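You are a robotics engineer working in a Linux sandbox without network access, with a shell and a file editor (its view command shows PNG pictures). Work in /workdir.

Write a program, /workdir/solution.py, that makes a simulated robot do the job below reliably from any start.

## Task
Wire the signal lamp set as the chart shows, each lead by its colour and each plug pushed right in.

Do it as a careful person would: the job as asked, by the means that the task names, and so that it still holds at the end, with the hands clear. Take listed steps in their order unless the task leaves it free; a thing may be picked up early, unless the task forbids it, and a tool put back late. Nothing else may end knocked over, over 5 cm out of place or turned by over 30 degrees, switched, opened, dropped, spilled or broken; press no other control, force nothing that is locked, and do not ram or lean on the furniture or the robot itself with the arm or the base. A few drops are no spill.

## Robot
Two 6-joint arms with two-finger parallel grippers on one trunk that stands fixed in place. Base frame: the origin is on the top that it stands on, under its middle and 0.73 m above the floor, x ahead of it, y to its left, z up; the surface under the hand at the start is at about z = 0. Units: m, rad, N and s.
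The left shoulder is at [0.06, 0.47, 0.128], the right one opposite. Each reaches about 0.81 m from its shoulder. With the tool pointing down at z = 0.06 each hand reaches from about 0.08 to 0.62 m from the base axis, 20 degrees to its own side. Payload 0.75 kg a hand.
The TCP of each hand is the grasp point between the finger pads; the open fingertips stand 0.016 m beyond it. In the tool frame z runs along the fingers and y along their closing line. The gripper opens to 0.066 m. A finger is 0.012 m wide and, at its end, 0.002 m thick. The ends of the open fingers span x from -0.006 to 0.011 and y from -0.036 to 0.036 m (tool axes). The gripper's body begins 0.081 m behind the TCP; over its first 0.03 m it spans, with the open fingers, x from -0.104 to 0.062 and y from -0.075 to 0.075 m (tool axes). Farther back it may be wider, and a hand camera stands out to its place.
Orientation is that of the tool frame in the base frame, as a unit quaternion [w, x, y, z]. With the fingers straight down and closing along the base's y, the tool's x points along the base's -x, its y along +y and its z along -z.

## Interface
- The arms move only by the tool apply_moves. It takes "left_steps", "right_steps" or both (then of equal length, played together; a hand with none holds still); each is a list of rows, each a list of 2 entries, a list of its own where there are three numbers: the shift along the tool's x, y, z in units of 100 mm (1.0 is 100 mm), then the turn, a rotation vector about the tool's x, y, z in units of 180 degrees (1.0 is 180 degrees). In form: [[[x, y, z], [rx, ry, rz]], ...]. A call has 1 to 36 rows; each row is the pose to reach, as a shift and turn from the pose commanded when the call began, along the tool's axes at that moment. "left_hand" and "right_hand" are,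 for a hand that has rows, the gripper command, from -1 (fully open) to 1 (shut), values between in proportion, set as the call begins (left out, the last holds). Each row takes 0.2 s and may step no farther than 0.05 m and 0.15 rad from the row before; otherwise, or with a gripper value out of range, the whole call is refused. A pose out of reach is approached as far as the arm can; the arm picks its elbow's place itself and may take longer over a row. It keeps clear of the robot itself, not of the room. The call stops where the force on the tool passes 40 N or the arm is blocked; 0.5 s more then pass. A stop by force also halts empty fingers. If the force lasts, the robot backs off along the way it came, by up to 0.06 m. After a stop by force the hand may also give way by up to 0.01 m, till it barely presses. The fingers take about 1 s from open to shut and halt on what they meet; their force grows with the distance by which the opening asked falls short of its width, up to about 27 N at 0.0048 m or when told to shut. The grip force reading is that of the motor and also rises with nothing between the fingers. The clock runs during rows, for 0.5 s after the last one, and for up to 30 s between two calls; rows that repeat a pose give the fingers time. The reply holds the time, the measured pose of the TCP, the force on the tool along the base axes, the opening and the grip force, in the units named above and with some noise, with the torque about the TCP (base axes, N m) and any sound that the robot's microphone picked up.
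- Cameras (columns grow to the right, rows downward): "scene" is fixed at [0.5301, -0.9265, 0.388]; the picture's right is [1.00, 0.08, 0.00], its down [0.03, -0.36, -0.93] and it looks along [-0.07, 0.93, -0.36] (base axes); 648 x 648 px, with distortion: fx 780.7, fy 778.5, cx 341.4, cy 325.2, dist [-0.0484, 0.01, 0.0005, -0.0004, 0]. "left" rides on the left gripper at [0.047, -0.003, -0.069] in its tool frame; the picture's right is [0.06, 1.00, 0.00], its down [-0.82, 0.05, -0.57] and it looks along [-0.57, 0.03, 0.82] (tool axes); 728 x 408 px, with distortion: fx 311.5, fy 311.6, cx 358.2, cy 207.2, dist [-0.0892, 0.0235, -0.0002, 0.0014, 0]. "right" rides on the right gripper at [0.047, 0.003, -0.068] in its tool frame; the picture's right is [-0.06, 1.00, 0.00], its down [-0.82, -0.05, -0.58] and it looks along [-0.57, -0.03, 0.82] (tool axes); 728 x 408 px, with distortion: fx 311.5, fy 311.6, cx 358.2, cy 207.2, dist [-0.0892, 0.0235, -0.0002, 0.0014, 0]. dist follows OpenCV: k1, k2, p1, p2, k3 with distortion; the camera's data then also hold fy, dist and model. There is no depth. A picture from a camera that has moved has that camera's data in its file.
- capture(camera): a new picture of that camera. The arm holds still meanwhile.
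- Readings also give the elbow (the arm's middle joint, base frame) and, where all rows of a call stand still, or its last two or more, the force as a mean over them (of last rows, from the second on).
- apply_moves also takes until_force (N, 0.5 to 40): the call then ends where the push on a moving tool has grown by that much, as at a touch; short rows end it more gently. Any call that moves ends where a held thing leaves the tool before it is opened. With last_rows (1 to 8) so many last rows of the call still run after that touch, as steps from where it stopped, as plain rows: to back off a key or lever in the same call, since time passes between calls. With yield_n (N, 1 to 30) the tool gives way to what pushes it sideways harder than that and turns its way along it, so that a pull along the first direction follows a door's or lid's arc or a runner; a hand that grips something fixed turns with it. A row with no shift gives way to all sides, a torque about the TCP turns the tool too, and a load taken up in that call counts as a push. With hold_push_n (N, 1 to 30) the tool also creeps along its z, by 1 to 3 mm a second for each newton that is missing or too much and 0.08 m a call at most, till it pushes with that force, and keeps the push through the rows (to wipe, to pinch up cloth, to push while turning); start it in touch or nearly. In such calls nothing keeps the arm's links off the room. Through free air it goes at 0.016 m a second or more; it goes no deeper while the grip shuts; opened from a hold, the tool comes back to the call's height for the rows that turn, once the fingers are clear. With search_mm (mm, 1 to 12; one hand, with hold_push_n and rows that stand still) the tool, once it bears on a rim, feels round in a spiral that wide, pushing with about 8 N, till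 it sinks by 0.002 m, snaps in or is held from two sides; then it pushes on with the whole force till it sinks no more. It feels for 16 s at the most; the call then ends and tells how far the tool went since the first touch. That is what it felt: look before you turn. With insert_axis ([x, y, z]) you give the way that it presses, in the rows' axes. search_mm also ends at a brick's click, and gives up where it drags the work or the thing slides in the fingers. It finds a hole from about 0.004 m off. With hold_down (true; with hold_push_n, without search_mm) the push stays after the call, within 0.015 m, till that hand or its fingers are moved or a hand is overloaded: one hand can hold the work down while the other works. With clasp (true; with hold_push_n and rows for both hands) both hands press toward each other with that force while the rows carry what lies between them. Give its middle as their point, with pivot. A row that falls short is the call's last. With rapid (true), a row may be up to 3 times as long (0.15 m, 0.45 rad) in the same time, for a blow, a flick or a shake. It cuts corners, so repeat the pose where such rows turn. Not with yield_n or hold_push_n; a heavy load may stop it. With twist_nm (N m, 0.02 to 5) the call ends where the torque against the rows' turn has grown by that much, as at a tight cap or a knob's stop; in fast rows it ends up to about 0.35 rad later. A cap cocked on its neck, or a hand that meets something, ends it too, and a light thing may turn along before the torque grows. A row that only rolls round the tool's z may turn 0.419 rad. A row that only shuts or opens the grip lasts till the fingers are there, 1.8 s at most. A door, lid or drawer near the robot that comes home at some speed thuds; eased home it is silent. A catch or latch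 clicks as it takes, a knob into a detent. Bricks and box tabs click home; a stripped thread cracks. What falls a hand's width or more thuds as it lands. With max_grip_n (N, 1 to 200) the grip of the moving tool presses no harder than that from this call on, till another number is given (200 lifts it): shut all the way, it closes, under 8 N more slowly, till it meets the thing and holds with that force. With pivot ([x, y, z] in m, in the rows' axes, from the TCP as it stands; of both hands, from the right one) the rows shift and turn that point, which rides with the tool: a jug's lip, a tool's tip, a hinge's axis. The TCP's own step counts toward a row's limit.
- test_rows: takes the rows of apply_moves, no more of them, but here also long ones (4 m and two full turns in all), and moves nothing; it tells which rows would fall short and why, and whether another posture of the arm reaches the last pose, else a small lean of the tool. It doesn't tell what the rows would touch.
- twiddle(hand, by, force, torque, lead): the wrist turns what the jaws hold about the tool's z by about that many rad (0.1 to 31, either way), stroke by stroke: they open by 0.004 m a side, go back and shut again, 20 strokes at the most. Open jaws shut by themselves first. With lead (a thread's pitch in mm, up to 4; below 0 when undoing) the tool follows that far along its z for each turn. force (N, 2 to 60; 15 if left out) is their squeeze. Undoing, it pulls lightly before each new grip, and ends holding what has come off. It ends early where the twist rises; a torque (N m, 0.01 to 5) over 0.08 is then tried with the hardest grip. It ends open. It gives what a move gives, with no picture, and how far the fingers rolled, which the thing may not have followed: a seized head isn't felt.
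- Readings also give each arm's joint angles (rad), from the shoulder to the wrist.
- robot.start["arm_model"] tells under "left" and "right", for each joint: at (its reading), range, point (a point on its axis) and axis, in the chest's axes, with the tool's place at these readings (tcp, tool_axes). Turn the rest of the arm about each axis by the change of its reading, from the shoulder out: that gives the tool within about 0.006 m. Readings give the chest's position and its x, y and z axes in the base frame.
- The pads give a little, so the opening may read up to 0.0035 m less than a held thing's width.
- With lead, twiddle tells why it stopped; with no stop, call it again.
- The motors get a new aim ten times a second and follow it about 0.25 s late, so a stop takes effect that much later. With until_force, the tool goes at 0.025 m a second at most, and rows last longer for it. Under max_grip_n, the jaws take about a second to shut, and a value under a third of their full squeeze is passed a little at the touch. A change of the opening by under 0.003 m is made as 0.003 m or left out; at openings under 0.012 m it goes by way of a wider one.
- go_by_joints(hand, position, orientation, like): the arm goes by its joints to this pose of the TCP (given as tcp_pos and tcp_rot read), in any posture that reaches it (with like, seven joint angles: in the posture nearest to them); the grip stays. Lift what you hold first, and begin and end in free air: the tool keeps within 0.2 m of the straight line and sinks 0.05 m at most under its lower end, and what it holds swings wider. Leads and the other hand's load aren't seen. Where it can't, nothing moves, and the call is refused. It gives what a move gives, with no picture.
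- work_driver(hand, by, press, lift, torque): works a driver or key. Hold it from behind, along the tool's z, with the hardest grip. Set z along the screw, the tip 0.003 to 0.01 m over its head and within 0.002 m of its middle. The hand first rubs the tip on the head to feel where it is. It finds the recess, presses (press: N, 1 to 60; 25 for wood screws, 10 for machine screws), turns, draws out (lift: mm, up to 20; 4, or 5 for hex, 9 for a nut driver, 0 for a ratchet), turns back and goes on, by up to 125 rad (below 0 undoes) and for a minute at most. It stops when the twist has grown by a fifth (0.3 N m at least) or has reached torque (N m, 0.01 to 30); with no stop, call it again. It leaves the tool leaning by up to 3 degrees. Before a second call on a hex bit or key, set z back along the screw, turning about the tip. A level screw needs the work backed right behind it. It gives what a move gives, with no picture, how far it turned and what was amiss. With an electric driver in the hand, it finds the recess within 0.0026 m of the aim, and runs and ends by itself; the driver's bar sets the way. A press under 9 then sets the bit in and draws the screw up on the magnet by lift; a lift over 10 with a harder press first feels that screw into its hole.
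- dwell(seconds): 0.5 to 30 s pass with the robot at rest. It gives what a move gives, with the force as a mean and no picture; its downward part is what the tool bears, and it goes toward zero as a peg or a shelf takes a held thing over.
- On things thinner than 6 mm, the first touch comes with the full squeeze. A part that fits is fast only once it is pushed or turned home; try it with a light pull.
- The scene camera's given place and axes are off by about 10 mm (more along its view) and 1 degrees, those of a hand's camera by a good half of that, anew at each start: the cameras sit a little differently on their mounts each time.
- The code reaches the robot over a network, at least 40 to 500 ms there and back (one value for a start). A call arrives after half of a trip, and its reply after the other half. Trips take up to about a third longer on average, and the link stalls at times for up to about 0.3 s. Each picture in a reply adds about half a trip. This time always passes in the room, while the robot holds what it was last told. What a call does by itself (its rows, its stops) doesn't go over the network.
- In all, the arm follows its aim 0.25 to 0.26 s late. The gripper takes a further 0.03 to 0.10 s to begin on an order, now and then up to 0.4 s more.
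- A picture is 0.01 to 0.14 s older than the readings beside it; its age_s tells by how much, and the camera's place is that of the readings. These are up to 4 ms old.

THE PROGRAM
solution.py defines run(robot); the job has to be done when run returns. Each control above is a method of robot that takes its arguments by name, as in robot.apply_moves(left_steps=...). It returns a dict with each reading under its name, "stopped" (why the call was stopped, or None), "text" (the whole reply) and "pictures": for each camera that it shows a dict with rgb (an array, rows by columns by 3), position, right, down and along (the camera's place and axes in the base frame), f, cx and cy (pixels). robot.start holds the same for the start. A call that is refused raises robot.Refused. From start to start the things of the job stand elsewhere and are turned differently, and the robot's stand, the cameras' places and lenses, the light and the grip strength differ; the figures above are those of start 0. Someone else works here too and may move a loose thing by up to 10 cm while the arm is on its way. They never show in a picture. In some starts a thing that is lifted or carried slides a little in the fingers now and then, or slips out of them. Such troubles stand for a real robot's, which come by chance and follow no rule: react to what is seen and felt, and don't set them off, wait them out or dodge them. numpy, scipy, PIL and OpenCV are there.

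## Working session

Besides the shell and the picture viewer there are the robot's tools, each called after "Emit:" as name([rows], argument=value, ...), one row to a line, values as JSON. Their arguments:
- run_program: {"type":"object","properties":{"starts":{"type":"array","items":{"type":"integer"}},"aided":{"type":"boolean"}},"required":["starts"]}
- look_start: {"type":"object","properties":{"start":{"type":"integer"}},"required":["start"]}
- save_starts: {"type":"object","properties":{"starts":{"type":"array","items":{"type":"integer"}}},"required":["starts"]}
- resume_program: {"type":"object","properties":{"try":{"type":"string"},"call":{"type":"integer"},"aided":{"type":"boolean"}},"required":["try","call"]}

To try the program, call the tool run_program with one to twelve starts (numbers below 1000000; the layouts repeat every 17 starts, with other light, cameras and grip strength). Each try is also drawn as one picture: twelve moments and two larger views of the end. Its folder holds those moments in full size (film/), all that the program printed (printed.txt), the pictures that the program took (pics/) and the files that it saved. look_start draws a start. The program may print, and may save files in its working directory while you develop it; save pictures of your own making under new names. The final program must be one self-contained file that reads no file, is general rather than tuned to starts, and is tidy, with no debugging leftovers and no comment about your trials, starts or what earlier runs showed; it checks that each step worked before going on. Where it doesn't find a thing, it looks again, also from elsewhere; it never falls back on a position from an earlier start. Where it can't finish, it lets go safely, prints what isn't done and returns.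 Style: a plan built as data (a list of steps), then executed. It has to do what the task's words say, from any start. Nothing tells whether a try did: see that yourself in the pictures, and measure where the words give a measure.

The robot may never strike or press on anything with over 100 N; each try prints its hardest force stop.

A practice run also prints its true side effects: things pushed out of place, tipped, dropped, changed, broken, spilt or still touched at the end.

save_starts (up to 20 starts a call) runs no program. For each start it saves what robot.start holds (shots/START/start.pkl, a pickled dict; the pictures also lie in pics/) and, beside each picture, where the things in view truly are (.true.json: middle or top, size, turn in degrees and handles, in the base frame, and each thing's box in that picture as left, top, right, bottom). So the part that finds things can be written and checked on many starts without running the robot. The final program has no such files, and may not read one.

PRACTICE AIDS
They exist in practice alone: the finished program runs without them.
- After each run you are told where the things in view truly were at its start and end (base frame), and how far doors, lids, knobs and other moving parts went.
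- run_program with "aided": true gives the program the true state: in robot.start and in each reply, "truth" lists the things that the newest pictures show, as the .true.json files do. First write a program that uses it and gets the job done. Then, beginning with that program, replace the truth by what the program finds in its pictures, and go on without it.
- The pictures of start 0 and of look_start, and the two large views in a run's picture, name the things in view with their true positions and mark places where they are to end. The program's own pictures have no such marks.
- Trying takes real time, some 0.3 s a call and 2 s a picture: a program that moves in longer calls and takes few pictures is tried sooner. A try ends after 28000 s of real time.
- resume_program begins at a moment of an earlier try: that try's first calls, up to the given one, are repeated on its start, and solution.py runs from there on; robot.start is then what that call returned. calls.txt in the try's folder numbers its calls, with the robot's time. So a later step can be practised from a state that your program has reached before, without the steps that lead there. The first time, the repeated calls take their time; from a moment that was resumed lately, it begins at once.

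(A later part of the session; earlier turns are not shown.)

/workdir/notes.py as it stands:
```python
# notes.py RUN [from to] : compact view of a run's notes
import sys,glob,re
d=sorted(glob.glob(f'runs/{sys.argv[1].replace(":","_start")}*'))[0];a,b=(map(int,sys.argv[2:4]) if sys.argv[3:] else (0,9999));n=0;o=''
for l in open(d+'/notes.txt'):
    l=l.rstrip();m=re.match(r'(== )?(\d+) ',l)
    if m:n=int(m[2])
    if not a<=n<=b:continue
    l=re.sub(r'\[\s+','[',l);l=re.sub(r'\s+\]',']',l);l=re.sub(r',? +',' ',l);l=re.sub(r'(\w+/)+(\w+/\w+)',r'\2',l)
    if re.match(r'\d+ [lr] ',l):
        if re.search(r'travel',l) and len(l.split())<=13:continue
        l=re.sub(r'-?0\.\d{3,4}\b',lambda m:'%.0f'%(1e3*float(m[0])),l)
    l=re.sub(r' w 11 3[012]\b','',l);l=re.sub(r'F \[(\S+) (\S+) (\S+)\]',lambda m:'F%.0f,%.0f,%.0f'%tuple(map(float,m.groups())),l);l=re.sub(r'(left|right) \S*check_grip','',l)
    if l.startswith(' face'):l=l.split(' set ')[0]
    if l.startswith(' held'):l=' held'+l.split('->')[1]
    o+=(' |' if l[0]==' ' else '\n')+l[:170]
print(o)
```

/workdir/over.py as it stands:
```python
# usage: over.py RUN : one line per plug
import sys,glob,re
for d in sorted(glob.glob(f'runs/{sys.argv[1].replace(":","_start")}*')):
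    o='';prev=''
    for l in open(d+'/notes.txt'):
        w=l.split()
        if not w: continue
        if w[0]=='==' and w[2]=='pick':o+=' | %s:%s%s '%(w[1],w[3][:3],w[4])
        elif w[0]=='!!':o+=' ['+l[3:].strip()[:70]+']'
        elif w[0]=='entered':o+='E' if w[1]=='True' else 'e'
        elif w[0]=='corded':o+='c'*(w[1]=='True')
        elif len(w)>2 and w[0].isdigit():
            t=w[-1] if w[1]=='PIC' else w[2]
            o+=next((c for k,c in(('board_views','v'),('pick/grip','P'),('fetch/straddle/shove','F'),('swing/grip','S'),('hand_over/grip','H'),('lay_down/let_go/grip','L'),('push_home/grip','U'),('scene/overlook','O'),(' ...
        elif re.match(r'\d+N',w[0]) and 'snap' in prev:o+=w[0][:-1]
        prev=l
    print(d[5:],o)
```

Emit:
run_program(starts=[101,102,103,104,105,106,107,108,110,112])

```text
start 101: the program ran to its end; ended at 899 s after 458 calls; force stops 0; side effects: none; picture: runs/028_start101/film.png
truly, at the start (base frame, m): red lead middle [0.431, -0.283, 0.012]; red plug middle [0.547, -0.303, 0.015], turned 94.0 degrees; red plug middle [0.543, -0.247, 0.015], turned 94.0 degrees; yellow lead middle [0.405, 0.357, 0.012]; yellow plug middle [0.522, 0.337, 0.015], turned 94.0 degrees; yellow plug middle [0.518, 0.393, 0.015], turned 94.0 degrees; blue lead middle [0.463, -0.391, 0.012]; blue plug middle [0.58, -0.411, 0.015], turned 94.0 degrees; blue plug middle [0.576, -0.355, 0.015], turned 94.0 degrees; black lead middle [0.388, 0.245, 0.012]; black plug middle [0.505, 0.225, 0.015], turned 94.0 degrees; black plug middle [0.501, 0.281, 0.015], turned 94.0 degrees; wiring chart middle [0.18, 0.005, 0.133], turned 95.0 degrees; signal lamp set middle [0.403, -0.019, 0.049], turned 94.0 degrees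; signal project board middle [0.488, -0.013, 0.005], turned 94.0 degrees
truly, at the end (base frame, m): red lead middle [0.456, 0.009, 0.062]; red plug middle [0.443, 0.107, 0.049], turned 9.0 degrees; red plug middle [0.454, -0.04, 0.049], turned -20.0 degrees; yellow lead middle [0.477, 0.062, 0.059]; yellow plug middle [0.451, 0.01, 0.049], turned -134.0 degrees; yellow plug middle [0.44, 0.155, 0.049], turned -16.0 degrees; blue lead middle [0.46, -0.07, 0.076]; blue plug middle [0.447, 0.057, 0.049], turned -61.0 degrees; blue plug middle [0.465, -0.186, 0.049], turned -15.0 degrees; black lead middle [0.447, -0.057, 0.08]; black plug middle [0.458, -0.088, 0.049], turned 168.0 degrees; black plug middle [0.462, -0.138, 0.049], turned 158.0 degrees; signal lamp set middle [0.403, -0.019, 0.049], turned 94.0 degrees
All plugs are in and have snapped home.
home {0, 1, 2, 3, 4, 5, 6, 7} filled 8 pics 108

start 102: the program ran to its end; ended at 883 s after 442 calls; force stops 0; side effects: none; picture: runs/028_start102/film.png
truly, at the start (base frame, m): red lead middle [0.368, -0.309, 0.012]; red plug middle [0.477, -0.355, 0.015], turned 81.0 degrees; red plug middle [0.486, -0.3, 0.015], turned 81.0 degrees; yellow lead middle [0.492, 0.32, 0.012]; yellow plug middle [0.601, 0.273, 0.015], turned 81.0 degrees; yellow plug middle [0.61, 0.329, 0.015], turned 81.0 degrees; blue lead middle [0.375, -0.421, 0.012]; blue plug middle [0.484, -0.468, 0.015], turned 81.0 degrees; blue plug middle [0.493, -0.412, 0.015], turned 81.0 degrees; black lead middle [0.449, 0.215, 0.012]; black plug middle [0.558, 0.169, 0.015], turned 81.0 degrees; black plug middle [0.567, 0.224, 0.015], turned 81.0 degrees; signal lamp set middle [0.403, -0.046, 0.049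], turned 81.0 degrees; signal project board middle [0.487, -0.06, 0.005], turned 81.0 degrees; wiring chart middle [0.16, -0.028, 0.133], turned 81.0 degrees
truly, at the end (base frame, m): red lead middle [0.457, -0.024, 0.064]; red plug middle [0.472, 0.067, 0.049], turned -96.0 degrees; red plug middle [0.448, -0.079, 0.049], turned -25.0 degrees; yellow lead middle [0.501, 0.031, 0.055]; yellow plug middle [0.456, -0.029, 0.049], turned -147.0 degrees; yellow plug middle [0.479, 0.115, 0.049], turned -82.0 degrees; blue lead middle [0.449, -0.083, 0.074]; blue plug middle [0.464, 0.018, 0.049], turned 147.0 degrees; blue plug middle [0.424, -0.223, 0.049], turned -31.0 degrees; black lead middle [0.448, -0.103, 0.074]; black plug middle [0.44, -0.126, 0.049], turned 153.0 degrees; black plug middle [0.432, -0.175, 0.049], turned -178.0 degrees; signal lamp set middle [0.402, -0.046, 0.049], turned 81.0 degrees; signal project board middle [0.486, -0.06, 0.005], turned 81.0 degrees
All plugs are in and have snapped home.
home {0, 1, 2, 3, 4, 5, 6, 7} filled 8 pics 102

start 103: the program ran to its end; ended at 781 s after 417 calls; force stops 0; side effects: none; picture: runs/028_start103/film.png
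truly, at the start (base frame, m): red lead middle [0.382, -0.283, 0.012]; red plug middle [0.493, -0.322, 0.015], turned 84.0 degrees; red plug middle [0.499, -0.267, 0.015], turned 84.0 degrees; yellow lead middle [0.468, 0.352, 0.012]; yellow plug middle [0.579, 0.312, 0.015], turned 84.0 degrees; yellow plug middle [0.585, 0.368, 0.015], turned 84.0 degrees; blue lead middle [0.395, -0.395, 0.012]; blue plug middle [0.507, -0.434, 0.015], turned 84.0 degrees; blue plug middle [0.512, -0.379, 0.015], turned 84.0 degrees; black lead middle [0.432, 0.245, 0.012]; black plug middle [0.543, 0.205, 0.015], turned 84.0 degrees; black plug middle [0.549, 0.261, 0.015], turned 84.0 degrees; wiring chart middle [0.158, -0.084, 0.133], turned 86.0 degrees; signal lamp set middle [0.401, -0.018, 0.049], turned 84.0 degrees; signal project board middle [0.485, -0.027, 0.005], turned 84.0 degrees
truly, at the end (base frame, m): red lead middle [0.452, 0.014, 0.063]; red plug middle [0.462, 0.099, 0.049], turned -137.0 degrees; red plug middle [0.447, -0.048, 0.049], turned -28.0 degrees; yellow lead middle [0.483, 0.057, 0.058]; yellow plug middle [0.452, 0.002, 0.049], turned -143.0 degrees; yellow plug middle [0.467, 0.147, 0.049], turned -80.0 degrees; blue lead middle [0.447, -0.076, 0.076]; blue plug middle [0.457, 0.05, 0.049], turned -70.0 degrees; blue plug middle [0.432, -0.193, 0.049], turned -36.0 degrees; black lead middle [0.436, -0.065, 0.08]; black plug middle [0.442, -0.096, 0.05], turned 157.0 degrees; black plug middle [0.437, -0.145, 0.049], turned 143.0 degrees; signal lamp set middle [0.4, -0.018, 0.049], turned 84.0 degrees; wiring chart middle [0.158, -0.084, 0.133], turned 86.0 degrees
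All plugs are in and have snapped home.
home {0, 1, 2, 3, 4, 5, 6, 7} filled 8 pics 100

start 104: the program ran to its end; ended at 908 s after 479 calls; force stops 0; side effects: none; picture: runs/028_start104/film.png
truly, at the start (base frame, m): red lead middle [0.436, -0.154, 0.012]; red plug middle [0.554, -0.168, 0.015], turned 97.0 degrees; red plug middle [0.547, -0.113, 0.015], turned 96.0 degrees; yellow lead middle [0.384, 0.485, 0.012]; yellow plug middle [0.501, 0.47, 0.015], turned 96.0 degrees; yellow plug middle [0.495, 0.525, 0.015], turned 96.0 degrees; blue lead middle [0.473, -0.26, 0.012]; blue plug middle [0.591, -0.275, 0.015], turned 96.0 degrees; blue plug middle [0.585, -0.219, 0.015], turned 96.0 degrees; black lead middle [0.372, 0.373, 0.012]; black plug middle [0.489, 0.358, 0.015], turned 96.0 degrees; black plug middle [0.483, 0.413, 0.015], turned 96.0 degrees; wiring chart middle [0.156, 0.149, 0.133], turned 92.0 degrees; signal lamp set middle [0.398, 0.109, 0.049], turned 96.0 degrees; signal project board middle [0.482, 0.118, 0.005], turned 96.0 degrees
truly, at the end (base frame, m): red lead middle [0.464, 0.157, 0.052]; red plug middle [0.433, 0.237, 0.049], turned -33.0 degrees; red plug middle [0.45, 0.09, 0.049], turned 41.0 degrees; yellow lead middle [0.461, 0.194, 0.074]; yellow plug middle [0.445, 0.139, 0.049], turned -137.0 degrees; yellow plug middle [0.428, 0.285, 0.049], turned 10.0 degrees; blue lead middle [0.46, 0.056, 0.072]; blue plug middle [0.44, 0.187, 0.049], turned -55.0 degrees; blue plug middle [0.467, -0.055, 0.049], turned -24.0 degrees; black lead middle [0.45, 0.019, 0.064]; black plug middle [0.456, 0.042, 0.049], turned -122.0 degrees; black plug middle [0.461, -0.008, 0.051], turned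 -11.0 degrees; signal lamp set middle [0.398, 0.109, 0.049], turned 96.0 degrees; signal project board middle [0.482, 0.119, 0.005], turned 96.0 degrees; wiring chart middle [0.156, 0.149, 0.133], turned 92.0 degrees
All plugs are in and have snapped home.
home {0, 1, 2, 3, 4, 5, 6, 7} filled 8 pics 110

start 105: the program ran to its end; ended at 833 s after 434 calls; force stops 0; side effects: none; picture: runs/028_start105/film.png
truly, at the start (base frame, m): red lead middle [0.482, -0.221, 0.012]; red plug middle [0.6, -0.233, 0.015], turned 98.0 degrees; red plug middle [0.592, -0.177, 0.015], turned 98.0 degrees; yellow lead middle [0.411, 0.415, 0.012]; yellow plug middle [0.529, 0.404, 0.015], turned 98.0 degrees; yellow plug middle [0.521, 0.459, 0.015], turned 98.0 degrees; blue lead middle [0.522, -0.327, 0.012]; blue plug middle [0.64, -0.338, 0.015], turned 98.0 degrees; blue plug middle [0.632, -0.283, 0.015], turned 98.0 degrees; black lead middle [0.402, 0.303, 0.012]; black plug middle [0.52, 0.291, 0.015], turned 98.0 degrees; black plug middle [0.512, 0.347, 0.015], turned 98.0 degrees; wiring chart middle [0.17, 0.117, 0.133], turned 91.0 degrees; signal lamp set middle [0.436, 0.04, 0.049], turned 98.0 degrees; signal project board middle [0.52, 0.052, 0.005], turned 98.0 degrees
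truly, at the end (base frame, m): red lead middle [0.475, 0.082, 0.067]; red plug middle [0.468, 0.169, 0.049], turned -128.0 degrees; red plug middle [0.489, 0.022, 0.049], turned -12.0 degrees; yellow lead middle [0.498, 0.123, 0.061]; yellow plug middle [0.482, 0.072, 0.049], turned -130.0 degrees; yellow plug middle [0.461, 0.216, 0.049], turned -29.0 degrees; blue lead middle [0.496, -0.008, 0.075]; blue plug middle [0.475, 0.12, 0.049], turned -11.0 degrees; blue plug middle [0.51, -0.122, 0.049], turned -19.0 degrees; black lead middle [0.432, -0.054, 0.092]; black plug middle [0.496, -0.025, 0.049], turned 171.0 degrees; black plug middle [0.503, -0.075, 0.049], turned 168.0 degrees; wiring chart middle [0.17, 0.117, 0.133], turned 91.0 degrees; signal lamp set middle [0.436, 0.04, 0.049], turned 98.0 degrees; signal project board middle [0.52, 0.052, 0.005], turned 98.0 degrees
All plugs are in and have snapped home.
home {0, 1, 2, 3, 4, 5, 6, 7} filled 8 pics 97

start 106: the program ran to its end; ended at 780 s after 412 calls; force stops 0; side effects: none; picture: runs/028_start106/film.png
truly, at the start (base frame, m): red lead middle [0.428, -0.241, 0.012]; red plug middle [0.543, -0.269, 0.015], turned 90.0 degrees; red plug middle [0.543, -0.213, 0.015], turned 90.0 degrees; yellow lead middle [0.446, 0.399, 0.012]; yellow plug middle [0.561, 0.372, 0.015], turned 90.0 degrees; yellow plug middle [0.561, 0.427, 0.015], turned 90.0 degrees; blue lead middle [0.453, -0.351, 0.012]; blue plug middle [0.568, -0.378, 0.015], turned 90.0 degrees; blue plug middle [0.568, -0.323, 0.015], turned 90.0 degrees; black lead middle [0.421, 0.289, 0.012]; black plug middle [0.536, 0.261, 0.015], turned 90.0 degrees; black plug middle [0.536, 0.317, 0.015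], turned 90.0 degrees; signal lamp set middle [0.419, 0.024, 0.049], turned 90.0 degrees; wiring chart middle [0.161, 0.072, 0.133], turned 88.0 degrees; signal project board middle [0.504, 0.024, 0.005], turned 90.0 degrees
truly, at the end (base frame, m): red lead middle [0.484, 0.058, 0.056]; red plug middle [0.468, 0.147, 0.049], turned -174.0 degrees; red plug middle [0.469, -0.001, 0.049], turned -6.0 degrees; yellow lead middle [0.495, 0.098, 0.059]; yellow plug middle [0.468, 0.049, 0.049], turned -141.0 degrees; yellow plug middle [0.468, 0.195, 0.049], turned -36.0 degrees; blue lead middle [0.469, -0.02, 0.08]; blue plug middle [0.468, 0.098, 0.049], turned -66.0 degrees; blue plug middle [0.469, -0.147, 0.049], turned -30.0 degrees; black lead middle [0.46, -0.014, 0.08]; black plug middle [0.469, -0.049, 0.049], turned 162.0 degrees; black plug middle [0.469, -0.098, 0.049], turned 119.0 degrees; signal lamp set middle [0.418, 0.024, 0.049], turned 90.0 degrees; wiring chart middle [0.161, 0.072, 0.133], turned 88.0 degrees
All plugs are in and have snapped home.
home {0, 1, 2, 3, 4, 5, 6, 7} filled 8 pics 96

start 107: the program ran to its end; ended at 887 s after 426 calls; force stops 0; side effects: none; picture: runs/028_start107/film.png
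truly, at the start (base frame, m): red lead middle [0.506, -0.294, 0.012]; red plug middle [0.624, -0.304, 0.015], turned 99.0 degrees; red plug middle [0.615, -0.249, 0.015], turned 98.0 degrees; yellow lead middle [0.431, 0.342, 0.012]; yellow plug middle [0.549, 0.332, 0.015], turned 99.0 degrees; yellow plug middle [0.54, 0.387, 0.015], turned 98.0 degrees; blue lead middle [0.547, -0.399, 0.012]; blue plug middle [0.665, -0.409, 0.015], turned 99.0 degrees; blue plug middle [0.656, -0.354, 0.015], turned 98.0 degrees; black lead middle [0.422, 0.23, 0.012]; black plug middle [0.54, 0.219, 0.015], turned 99.0 degrees; black plug middle [0.532, 0.274, 0.015], turned 98.0 degrees; wiring chart middle [0.211, -0.088, 0.133], turned 89.0 degrees; signal lamp set middle [0.458, -0.033, 0.049], turned 99.0 degrees; signal project board middle [0.542, -0.02, 0.005], turned 99.0 degrees
truly, at the end (base frame, m): red lead middle [0.502, 0.01, 0.063]; red plug middle [0.488, 0.096, 0.049], turned -139.0 degrees; red plug middle [0.51, -0.05, 0.049], turned -7.0 degrees; yellow lead middle [0.501, 0.066, 0.077]; yellow plug middle [0.503, -0.001, 0.05], turned -110.0 degrees; yellow plug middle [0.482, 0.143, 0.049], turned -118.0 degrees; blue lead middle [0.524, -0.096, 0.068]; blue plug middle [0.496, 0.047, 0.05], turned -57.0 degrees; blue plug middle [0.532, -0.195, 0.049], turned -22.0 degrees; black lead middle [0.504, -0.068, 0.082]; black plug middle [0.517, -0.098, 0.049], turned 177.0 degrees; black plug middle [0.525, -0.147, 0.049], turned 123.0 degrees; wiring chart middle [0.211, -0.088, 0.133], turned 89.0 degrees; signal lamp set middle [0.457, -0.033, 0.049], turned 98.0 degrees
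All plugs are in and have snapped home.
home {0, 1, 2, 3, 4, 5, 6, 7} filled 8 pics 104

start 108: the program ran to its end; ended at 1014 s after 464 calls; force stops 0; side effects: none; picture: runs/028_start108/film.png
truly, at the start (base frame, m): red lead middle [0.419, -0.321, 0.012]; red plug middle [0.532, -0.357, 0.015], turned 86.0 degrees; red plug middle [0.536, -0.301, 0.015], turned 86.0 degrees; yellow lead middle [0.483, 0.316, 0.012]; yellow plug middle [0.596, 0.28, 0.015], turned 86.0 degrees; yellow plug middle [0.6, 0.336, 0.015], turned 86.0 degrees; blue lead middle [0.436, -0.432, 0.012]; blue plug middle [0.549, -0.468, 0.015], turned 86.0 degrees; blue plug middle [0.553, -0.412, 0.015], turned 86.0 degrees; black lead middle [0.451, 0.208, 0.012]; black plug middle [0.563, 0.172, 0.015], turned 86.0 degrees; black plug middle [0.567, 0.228, 0.015], turned 86.0 degrees; wiring chart middle [0.176, -0.018, 0.133], turned 90.0 degrees; signal lamp set middle [0.429, -0.056, 0.049], turned 86.0 degrees; signal project board middle [0.514, -0.062, 0.005], turned 86.0 degrees
truly, at the end (base frame, m): red lead middle [0.497, -0.024, 0.056]; red plug middle [0.486, 0.063, 0.049], turned 180.0 degrees; red plug middle [0.476, -0.084, 0.049], turned -2.0 degrees; yellow lead middle [0.506, 0.024, 0.072]; yellow plug middle [0.48, -0.034, 0.049], turned -123.0 degrees; yellow plug middle [0.49, 0.111, 0.049], turned -85.0 degrees; blue lead middle [0.484, -0.117, 0.071]; blue plug middle [0.483, 0.014, 0.049], turned -69.0 degrees; blue plug middle [0.467, -0.23, 0.049], turned -32.0 degrees; black lead middle [0.473, -0.105, 0.07]; black plug middle [0.473, -0.132, 0.049], turned 162.0 degrees; black plug middle [0.47, -0.182,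 0.049], turned 152.0 degrees; signal lamp set middle [0.428, -0.056, 0.049], turned 86.0 degrees; signal project board middle [0.513, -0.062, 0.005], turned 86.0 degrees
All plugs are in and have snapped home.
home {0, 1, 2, 3, 4, 5, 6, 7} filled 8 pics 109

start 110: the program ran to its end; ended at 875 s after 460 calls; force stops 0; side effects: none; picture: runs/028_start110/film.png
truly, at the start (base frame, m): red lead middle [0.374, -0.273, 0.012]; red plug middle [0.481, -0.324, 0.015], turned 78.0 degrees; red plug middle [0.493, -0.269, 0.015], turned 78.0 degrees; yellow lead middle [0.527, 0.349, 0.012]; yellow plug middle [0.634, 0.298, 0.015], turned 78.0 degrees; yellow plug middle [0.646, 0.352, 0.015], turned 78.0 degrees; blue lead middle [0.376, -0.385, 0.012]; blue plug middle [0.482, -0.437, 0.015], turned 78.0 degrees; blue plug middle [0.494, -0.382, 0.015], turned 78.0 degrees; black lead middle [0.48, 0.247, 0.012]; black plug middle [0.587, 0.195, 0.015], turned 78.0 degrees; black plug middle [0.598, 0.25, 0.015], turned 78.0 degrees; wiring chart middle [0.178, 0.059, 0.133], turned 79.0 degrees; signal lamp set middle [0.421, -0.012, 0.049], turned 78.0 degrees; signal project board middle [0.504, -0.03, 0.005], turned 78.0 degrees
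truly, at the end (base frame, m): red lead middle [0.464, 0.084, 0.064]; red plug middle [0.487, 0.171, 0.049], turned -142.0 degrees; red plug middle [0.453, 0.027, 0.049], turned -30.0 degrees; yellow lead middle [0.502, 0.117, 0.06]; yellow plug middle [0.464, 0.075, 0.049], turned -155.0 degrees; yellow plug middle [0.498, 0.218, 0.049], turned 12.0 degrees; blue lead middle [0.409, 0.008, 0.09]; blue plug middle [0.476, 0.122, 0.049], turned -72.0 degrees; blue plug middle [0.42, -0.116, 0.049], turned -45.0 degrees; black lead middle [0.433, 0.008, 0.077]; black plug middle [0.442, -0.02, 0.049], turned 156.0 degrees; black plug middle [0.431, -0.069, 0.049], turned 140.0 degrees; signal lamp set middle [0.41, 0.062, 0.049], turned 77.0 degrees
417 Trying to put a blue plug into BUZZER OUT: the set is not where it was
All plugs are in and have snapped home.
home {0, 1, 2, 3, 4, 5, 6, 7} filled 8 pics 112

start 112: the program ran to its end; ended at 881 s after 423 calls; force stops 0; side effects: none; picture: runs/028_start112/film.png
truly, at the start (base frame, m): red lead middle [0.46, -0.314, 0.012]; red plug middle [0.575, -0.341, 0.015], turned 90.0 degrees; red plug middle [0.575, -0.285, 0.015], turned 90.0 degrees; yellow lead middle [0.476, 0.326, 0.012]; yellow plug middle [0.591, 0.299, 0.015], turned 90.0 degrees; yellow plug middle [0.591, 0.355, 0.015], turned 90.0 degrees; blue lead middle [0.486, -0.424, 0.012]; blue plug middle [0.601, -0.451, 0.015], turned 90.0 degrees; blue plug middle [0.601, -0.395, 0.015], turned 90.0 degrees; black lead middle [0.452, 0.216, 0.012]; black plug middle [0.567, 0.189, 0.015], turned 90.0 degrees; black plug middle [0.567, 0.245, 0.015], turned 90.0 degrees; wiring chart middle [0.179, -0.038, 0.133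], turned 87.0 degrees; signal lamp set middle [0.45, -0.049, 0.049], turned 90.0 degrees; signal project board middle [0.535, -0.048, 0.005], turned 90.0 degrees
truly, at the end (base frame, m): red lead middle [0.491, -0.021, 0.065]; red plug middle [0.499, 0.074, 0.049], turned -79.0 degrees; red plug middle [0.499, -0.074, 0.049], turned -27.0 degrees; yellow lead middle [0.521, 0.04, 0.055]; yellow plug middle [0.499, -0.024, 0.049], turned -141.0 degrees; yellow plug middle [0.499, 0.122, 0.049], turned -85.0 degrees; blue lead middle [0.504, -0.102, 0.077]; blue plug middle [0.499, 0.024, 0.049], turned -62.0 degrees; blue plug middle [0.5, -0.22, 0.049], turned -32.0 degrees; black lead middle [0.491, -0.092, 0.081]; black plug middle [0.499, -0.122, 0.049], turned 160.0 degrees; black plug middle [0.5, -0.172, 0.049], turned 151.0 degrees; signal lamp set middle [0.449, -0.049, 0.049], turned 90.0 degrees; signal project board middle [0.535, -0.048, 0.005], turned 90.0 degrees
All plugs are in and have snapped home.
home {0, 1, 2, 3, 4, 5, 6, 7} filled 8 pics 100
```

```bash
cd /workdir && cp -r src snap/src028 && ls && wc -l src/*.py && python over.py 028 && python notes.py 028:110 395 430
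```

```text
ba.py
build.py
dev.py
ed.py
entries.py
face.pkl
fing.py
flagged.py
notes.py
old
over.py
pics
pics.py
runs
setpath.py
shots
snap
solution.py
src
start0
t1.py
t_again.py
t_angle.py
t_ba.py
t_cord.py
t_face.py
t_fric.py
t_hand.py
t_held.py
t_kin.py
t_lying.py
t_plug.py
t_reach.py
t_scene.py
t_stands.py
t_swing.py
t_time.py
tab.py
v
zoom.py
  271 src/a_base.py
  219 src/b_see.py
  273 src/c_plug.py
  183 src/d_hand.py
  126 src/e_bench.py
  661 src/f_job.py
   98 src/x_log.py
    4 src/x_main.py
 1835 total
028_start101  | 25:red3 vPScE11 | 71:red6 vPHEU17 | 121:bla2 vPHE13 | 166:bla1 vvPHHHHL | 206:bla1 vvPHEU23 | 262:yel4 vPSE13 | 306:yel7 vPSEU20 | 355:blu0 vPSEU17 | 404:blu5 vPHEU13v
028_start102  | 22:red3 vPScE13 | 70:red6 vPHE11 | 113:bla2 vPHE13 | 157:bla1 vPHeEU13 | 219:yel4 vPSEU23 | 270:yel7 vPL | 287:yel7 vPSEU17 | 336:blu0 vPSEU20 | 387:blu5 vPSEU23v
028_start103  | 19:red3 vPScE13 | 67:red6 vPHEU17 | 117:bla2 vPHE11 | 160:bla1 vPHE11 | 206:yel4 vPSE13 | 249:yel7 vPL | 266:yel7 vPSEU20 | 316:blu0 vPSE11 | 357:blu5 vPHEU25v
028_start104  | 37:red3 vPHEU20 | 91:red6 vPHEU25 | 145:bla2 vPScE13 | 194:bla1 vvvPHEU25 | 252:yel4 vPSceeEU13 | 329:yel7 vPSEU23 | 379:blu0 vPSEU13 | 427:blu5 vPHEU13v
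028_start105  | 19:red3 vPSEU13 | 66:red6 vPHEU17 | 117:bla2 vPHEU20 | 170:bla1 vPHOEU20 | 223:yel4 vPSeE13 | 275:yel7 vPSEU25 | 328:blu0 vPSEU17 | 379:blu5 vPHEU17v
028_start106  | 19:red3 vPSEU13 | 67:red6 vPHEU17 | 116:bla2 vPHE13 | 160:bla1 vPHEU20 | 213:yel4 vPSE11 | 255:yel7 vPSE13 | 298:blu0 vPSSEU17 | 358:blu5 vPHEU23v
028_start107  | 19:red3 vPSE11 | 61:red6 vPHE11 | 103:bla2 vPHEU20 | 157:bla1 vPHEU20 | 208:yel4 vPScE11 | 255:yel7 vPL | 272:yel7 vPSE11 | 313:blu0 vPScE11 | 360:blu5 vPHeEU23v
028_start108  | 19:red3 vPSSEU13 | 77:red6 vPHeeE11 | 139:bla2 vPHEU20 | 191:bla1 vvPHE11 | 234:yel4 vPScE13 | 282:yel7 vPL | 300:yel7 vPSEU13 | 348:blu0 vPSeEU23 | 409:blu5 vPHEU17v
028_start110  | 21:red3 vPScE13 | 69:red6 vPHEU13 | 119:bla2 vPHE13 | 163:bla1 vPHE11 | 204:yel4 vPSEU17 | 254:yel7 vPL | 271:yel7 vPSeEU17 | 330:blu0 vPSeEU13 | 389:blu5 vPH [the set is not where it was] | 429:blu5 EU17v
028_start112  | 19:red3 vPScE11 | 67:red6 vPHEU20 | 117:bla2 vPHE13 | 161:bla1 vPHE13 | 207:yel4 vPSEU20 | 259:yel7 vPL | 276:yel7 vPSEU20 | 326:blu0 vPSEU13 | 377:blu5 vPHE11v

395 r pick/straddle 6 [484 -441 49] F0,1,1 w 32 0
396 r settle/shift 7 [485 -443 41] F-5,-1,0 w 32 0 | off [0.3 -0.8 -0.7]
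397 r pick/straddle 5 [485 -444 28] F1,-2,2 w 23 0
398 r straddle/shove 3 [484 -442 28] F0,0,1 w 23 0 | 3N [-0.3 -0. -1.8]
399 r pick/grip 1 [484 -442 28] F-2,-1,3 w 11 33
400 r work_through/pick 5 [481 -444 100] F-1,0,-4 w 11 33
401 PIC 96  | held 22.5@79 d2.1 s0.92 | grip False tilt 90 tip [149.6 -435.2 88.9]
== 401 make_upright blue 5
402 r hand_over/bring 25 [597 -13 94] F-8,-5,0 w 11 33
403 PIC 97  | held 22.1@82 d1.0 s0.95 | grip False tilt 41 tip [193.2 27.8 81.5]
404 l make_upright/hand_over 29 [574 24 112] F-8,5,-0 w 45 0
405 PIC 98 left make_upright/hand_over
406 l make_upright/hand_over 5 [579 -2 106] F-9,6,0 w 45 0
407 l settle/shift 7 [582 -9 102] F-9,6,0 w 45 0 | off [1.3 1.1 -0.2]
408 l settle/shift 7 [580 -11 102] F-1,1,-0 w 45 0 | off [-0.2 -1. -0.1]
409 l hand_over/grip 1 [581 -10 102] F-1,1,1 w 11 33
410 r let_go/grip 1 [596 -12 94] F-1,-0,-0 w 40 0
411 r make_upright/hand_over 8 [564 -95 165] F6,3,-0 w 40 0
412 r park/travel 27 [409 -425 218] F4,1,2 w 40 0
413 PIC 99  | held 39.1@31 d2.7 s0.98 | grip False tilt 41 tip [193.8 30.6 81.2]
== 413 plug_in blue 5
414 PIC 100 scene plug_in/scene
415 l plug_in/bring 26 [555 27 106] F-6,6,-1 w 11 33
416 l plug_in/hover 10 [481 49 108] F6,-6,-0
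417 PIC 101 left plug_in/hover | held 38.7@31 d3.4 s0.98
!! the set is not where it was
== 417 recover
418 l work_through/recover 3 [478 50 129] F-1,0,-4 w 11 33
419 r work_through/recover 3 [409 -425 218] F4,1,2 w 40 0
420 l overlook/travel 12 [378 136 232] F7,-18,-5 w 11 33
421 PIC 102 left recover/overlook
422 l overlook/travel 7 [436 131 246] F-5,-3,-7 w 11 33
423 PIC 103 left recover/overlook
424 l overlook/travel 9 [366 203 242] F5,-12,-2 w 11 33
425 PIC 104 left recover/overlook
426 l overlook/travel 11 [428 52 244] F-6,9,-3 w 11 33
427 PIC 105 left recover/overlook
428 l overlook/travel 11 [476 193 236] F-10,4,-6 w 11 33
429 PIC 106 left recover/overlook | face 141/44 [-11.5 71.2 -0.4]
== 429 pick blue 5
== 429 make_upright blue 5
== 429 plug_in blue 5
430 PIC 107 scene plug_in/scene
```

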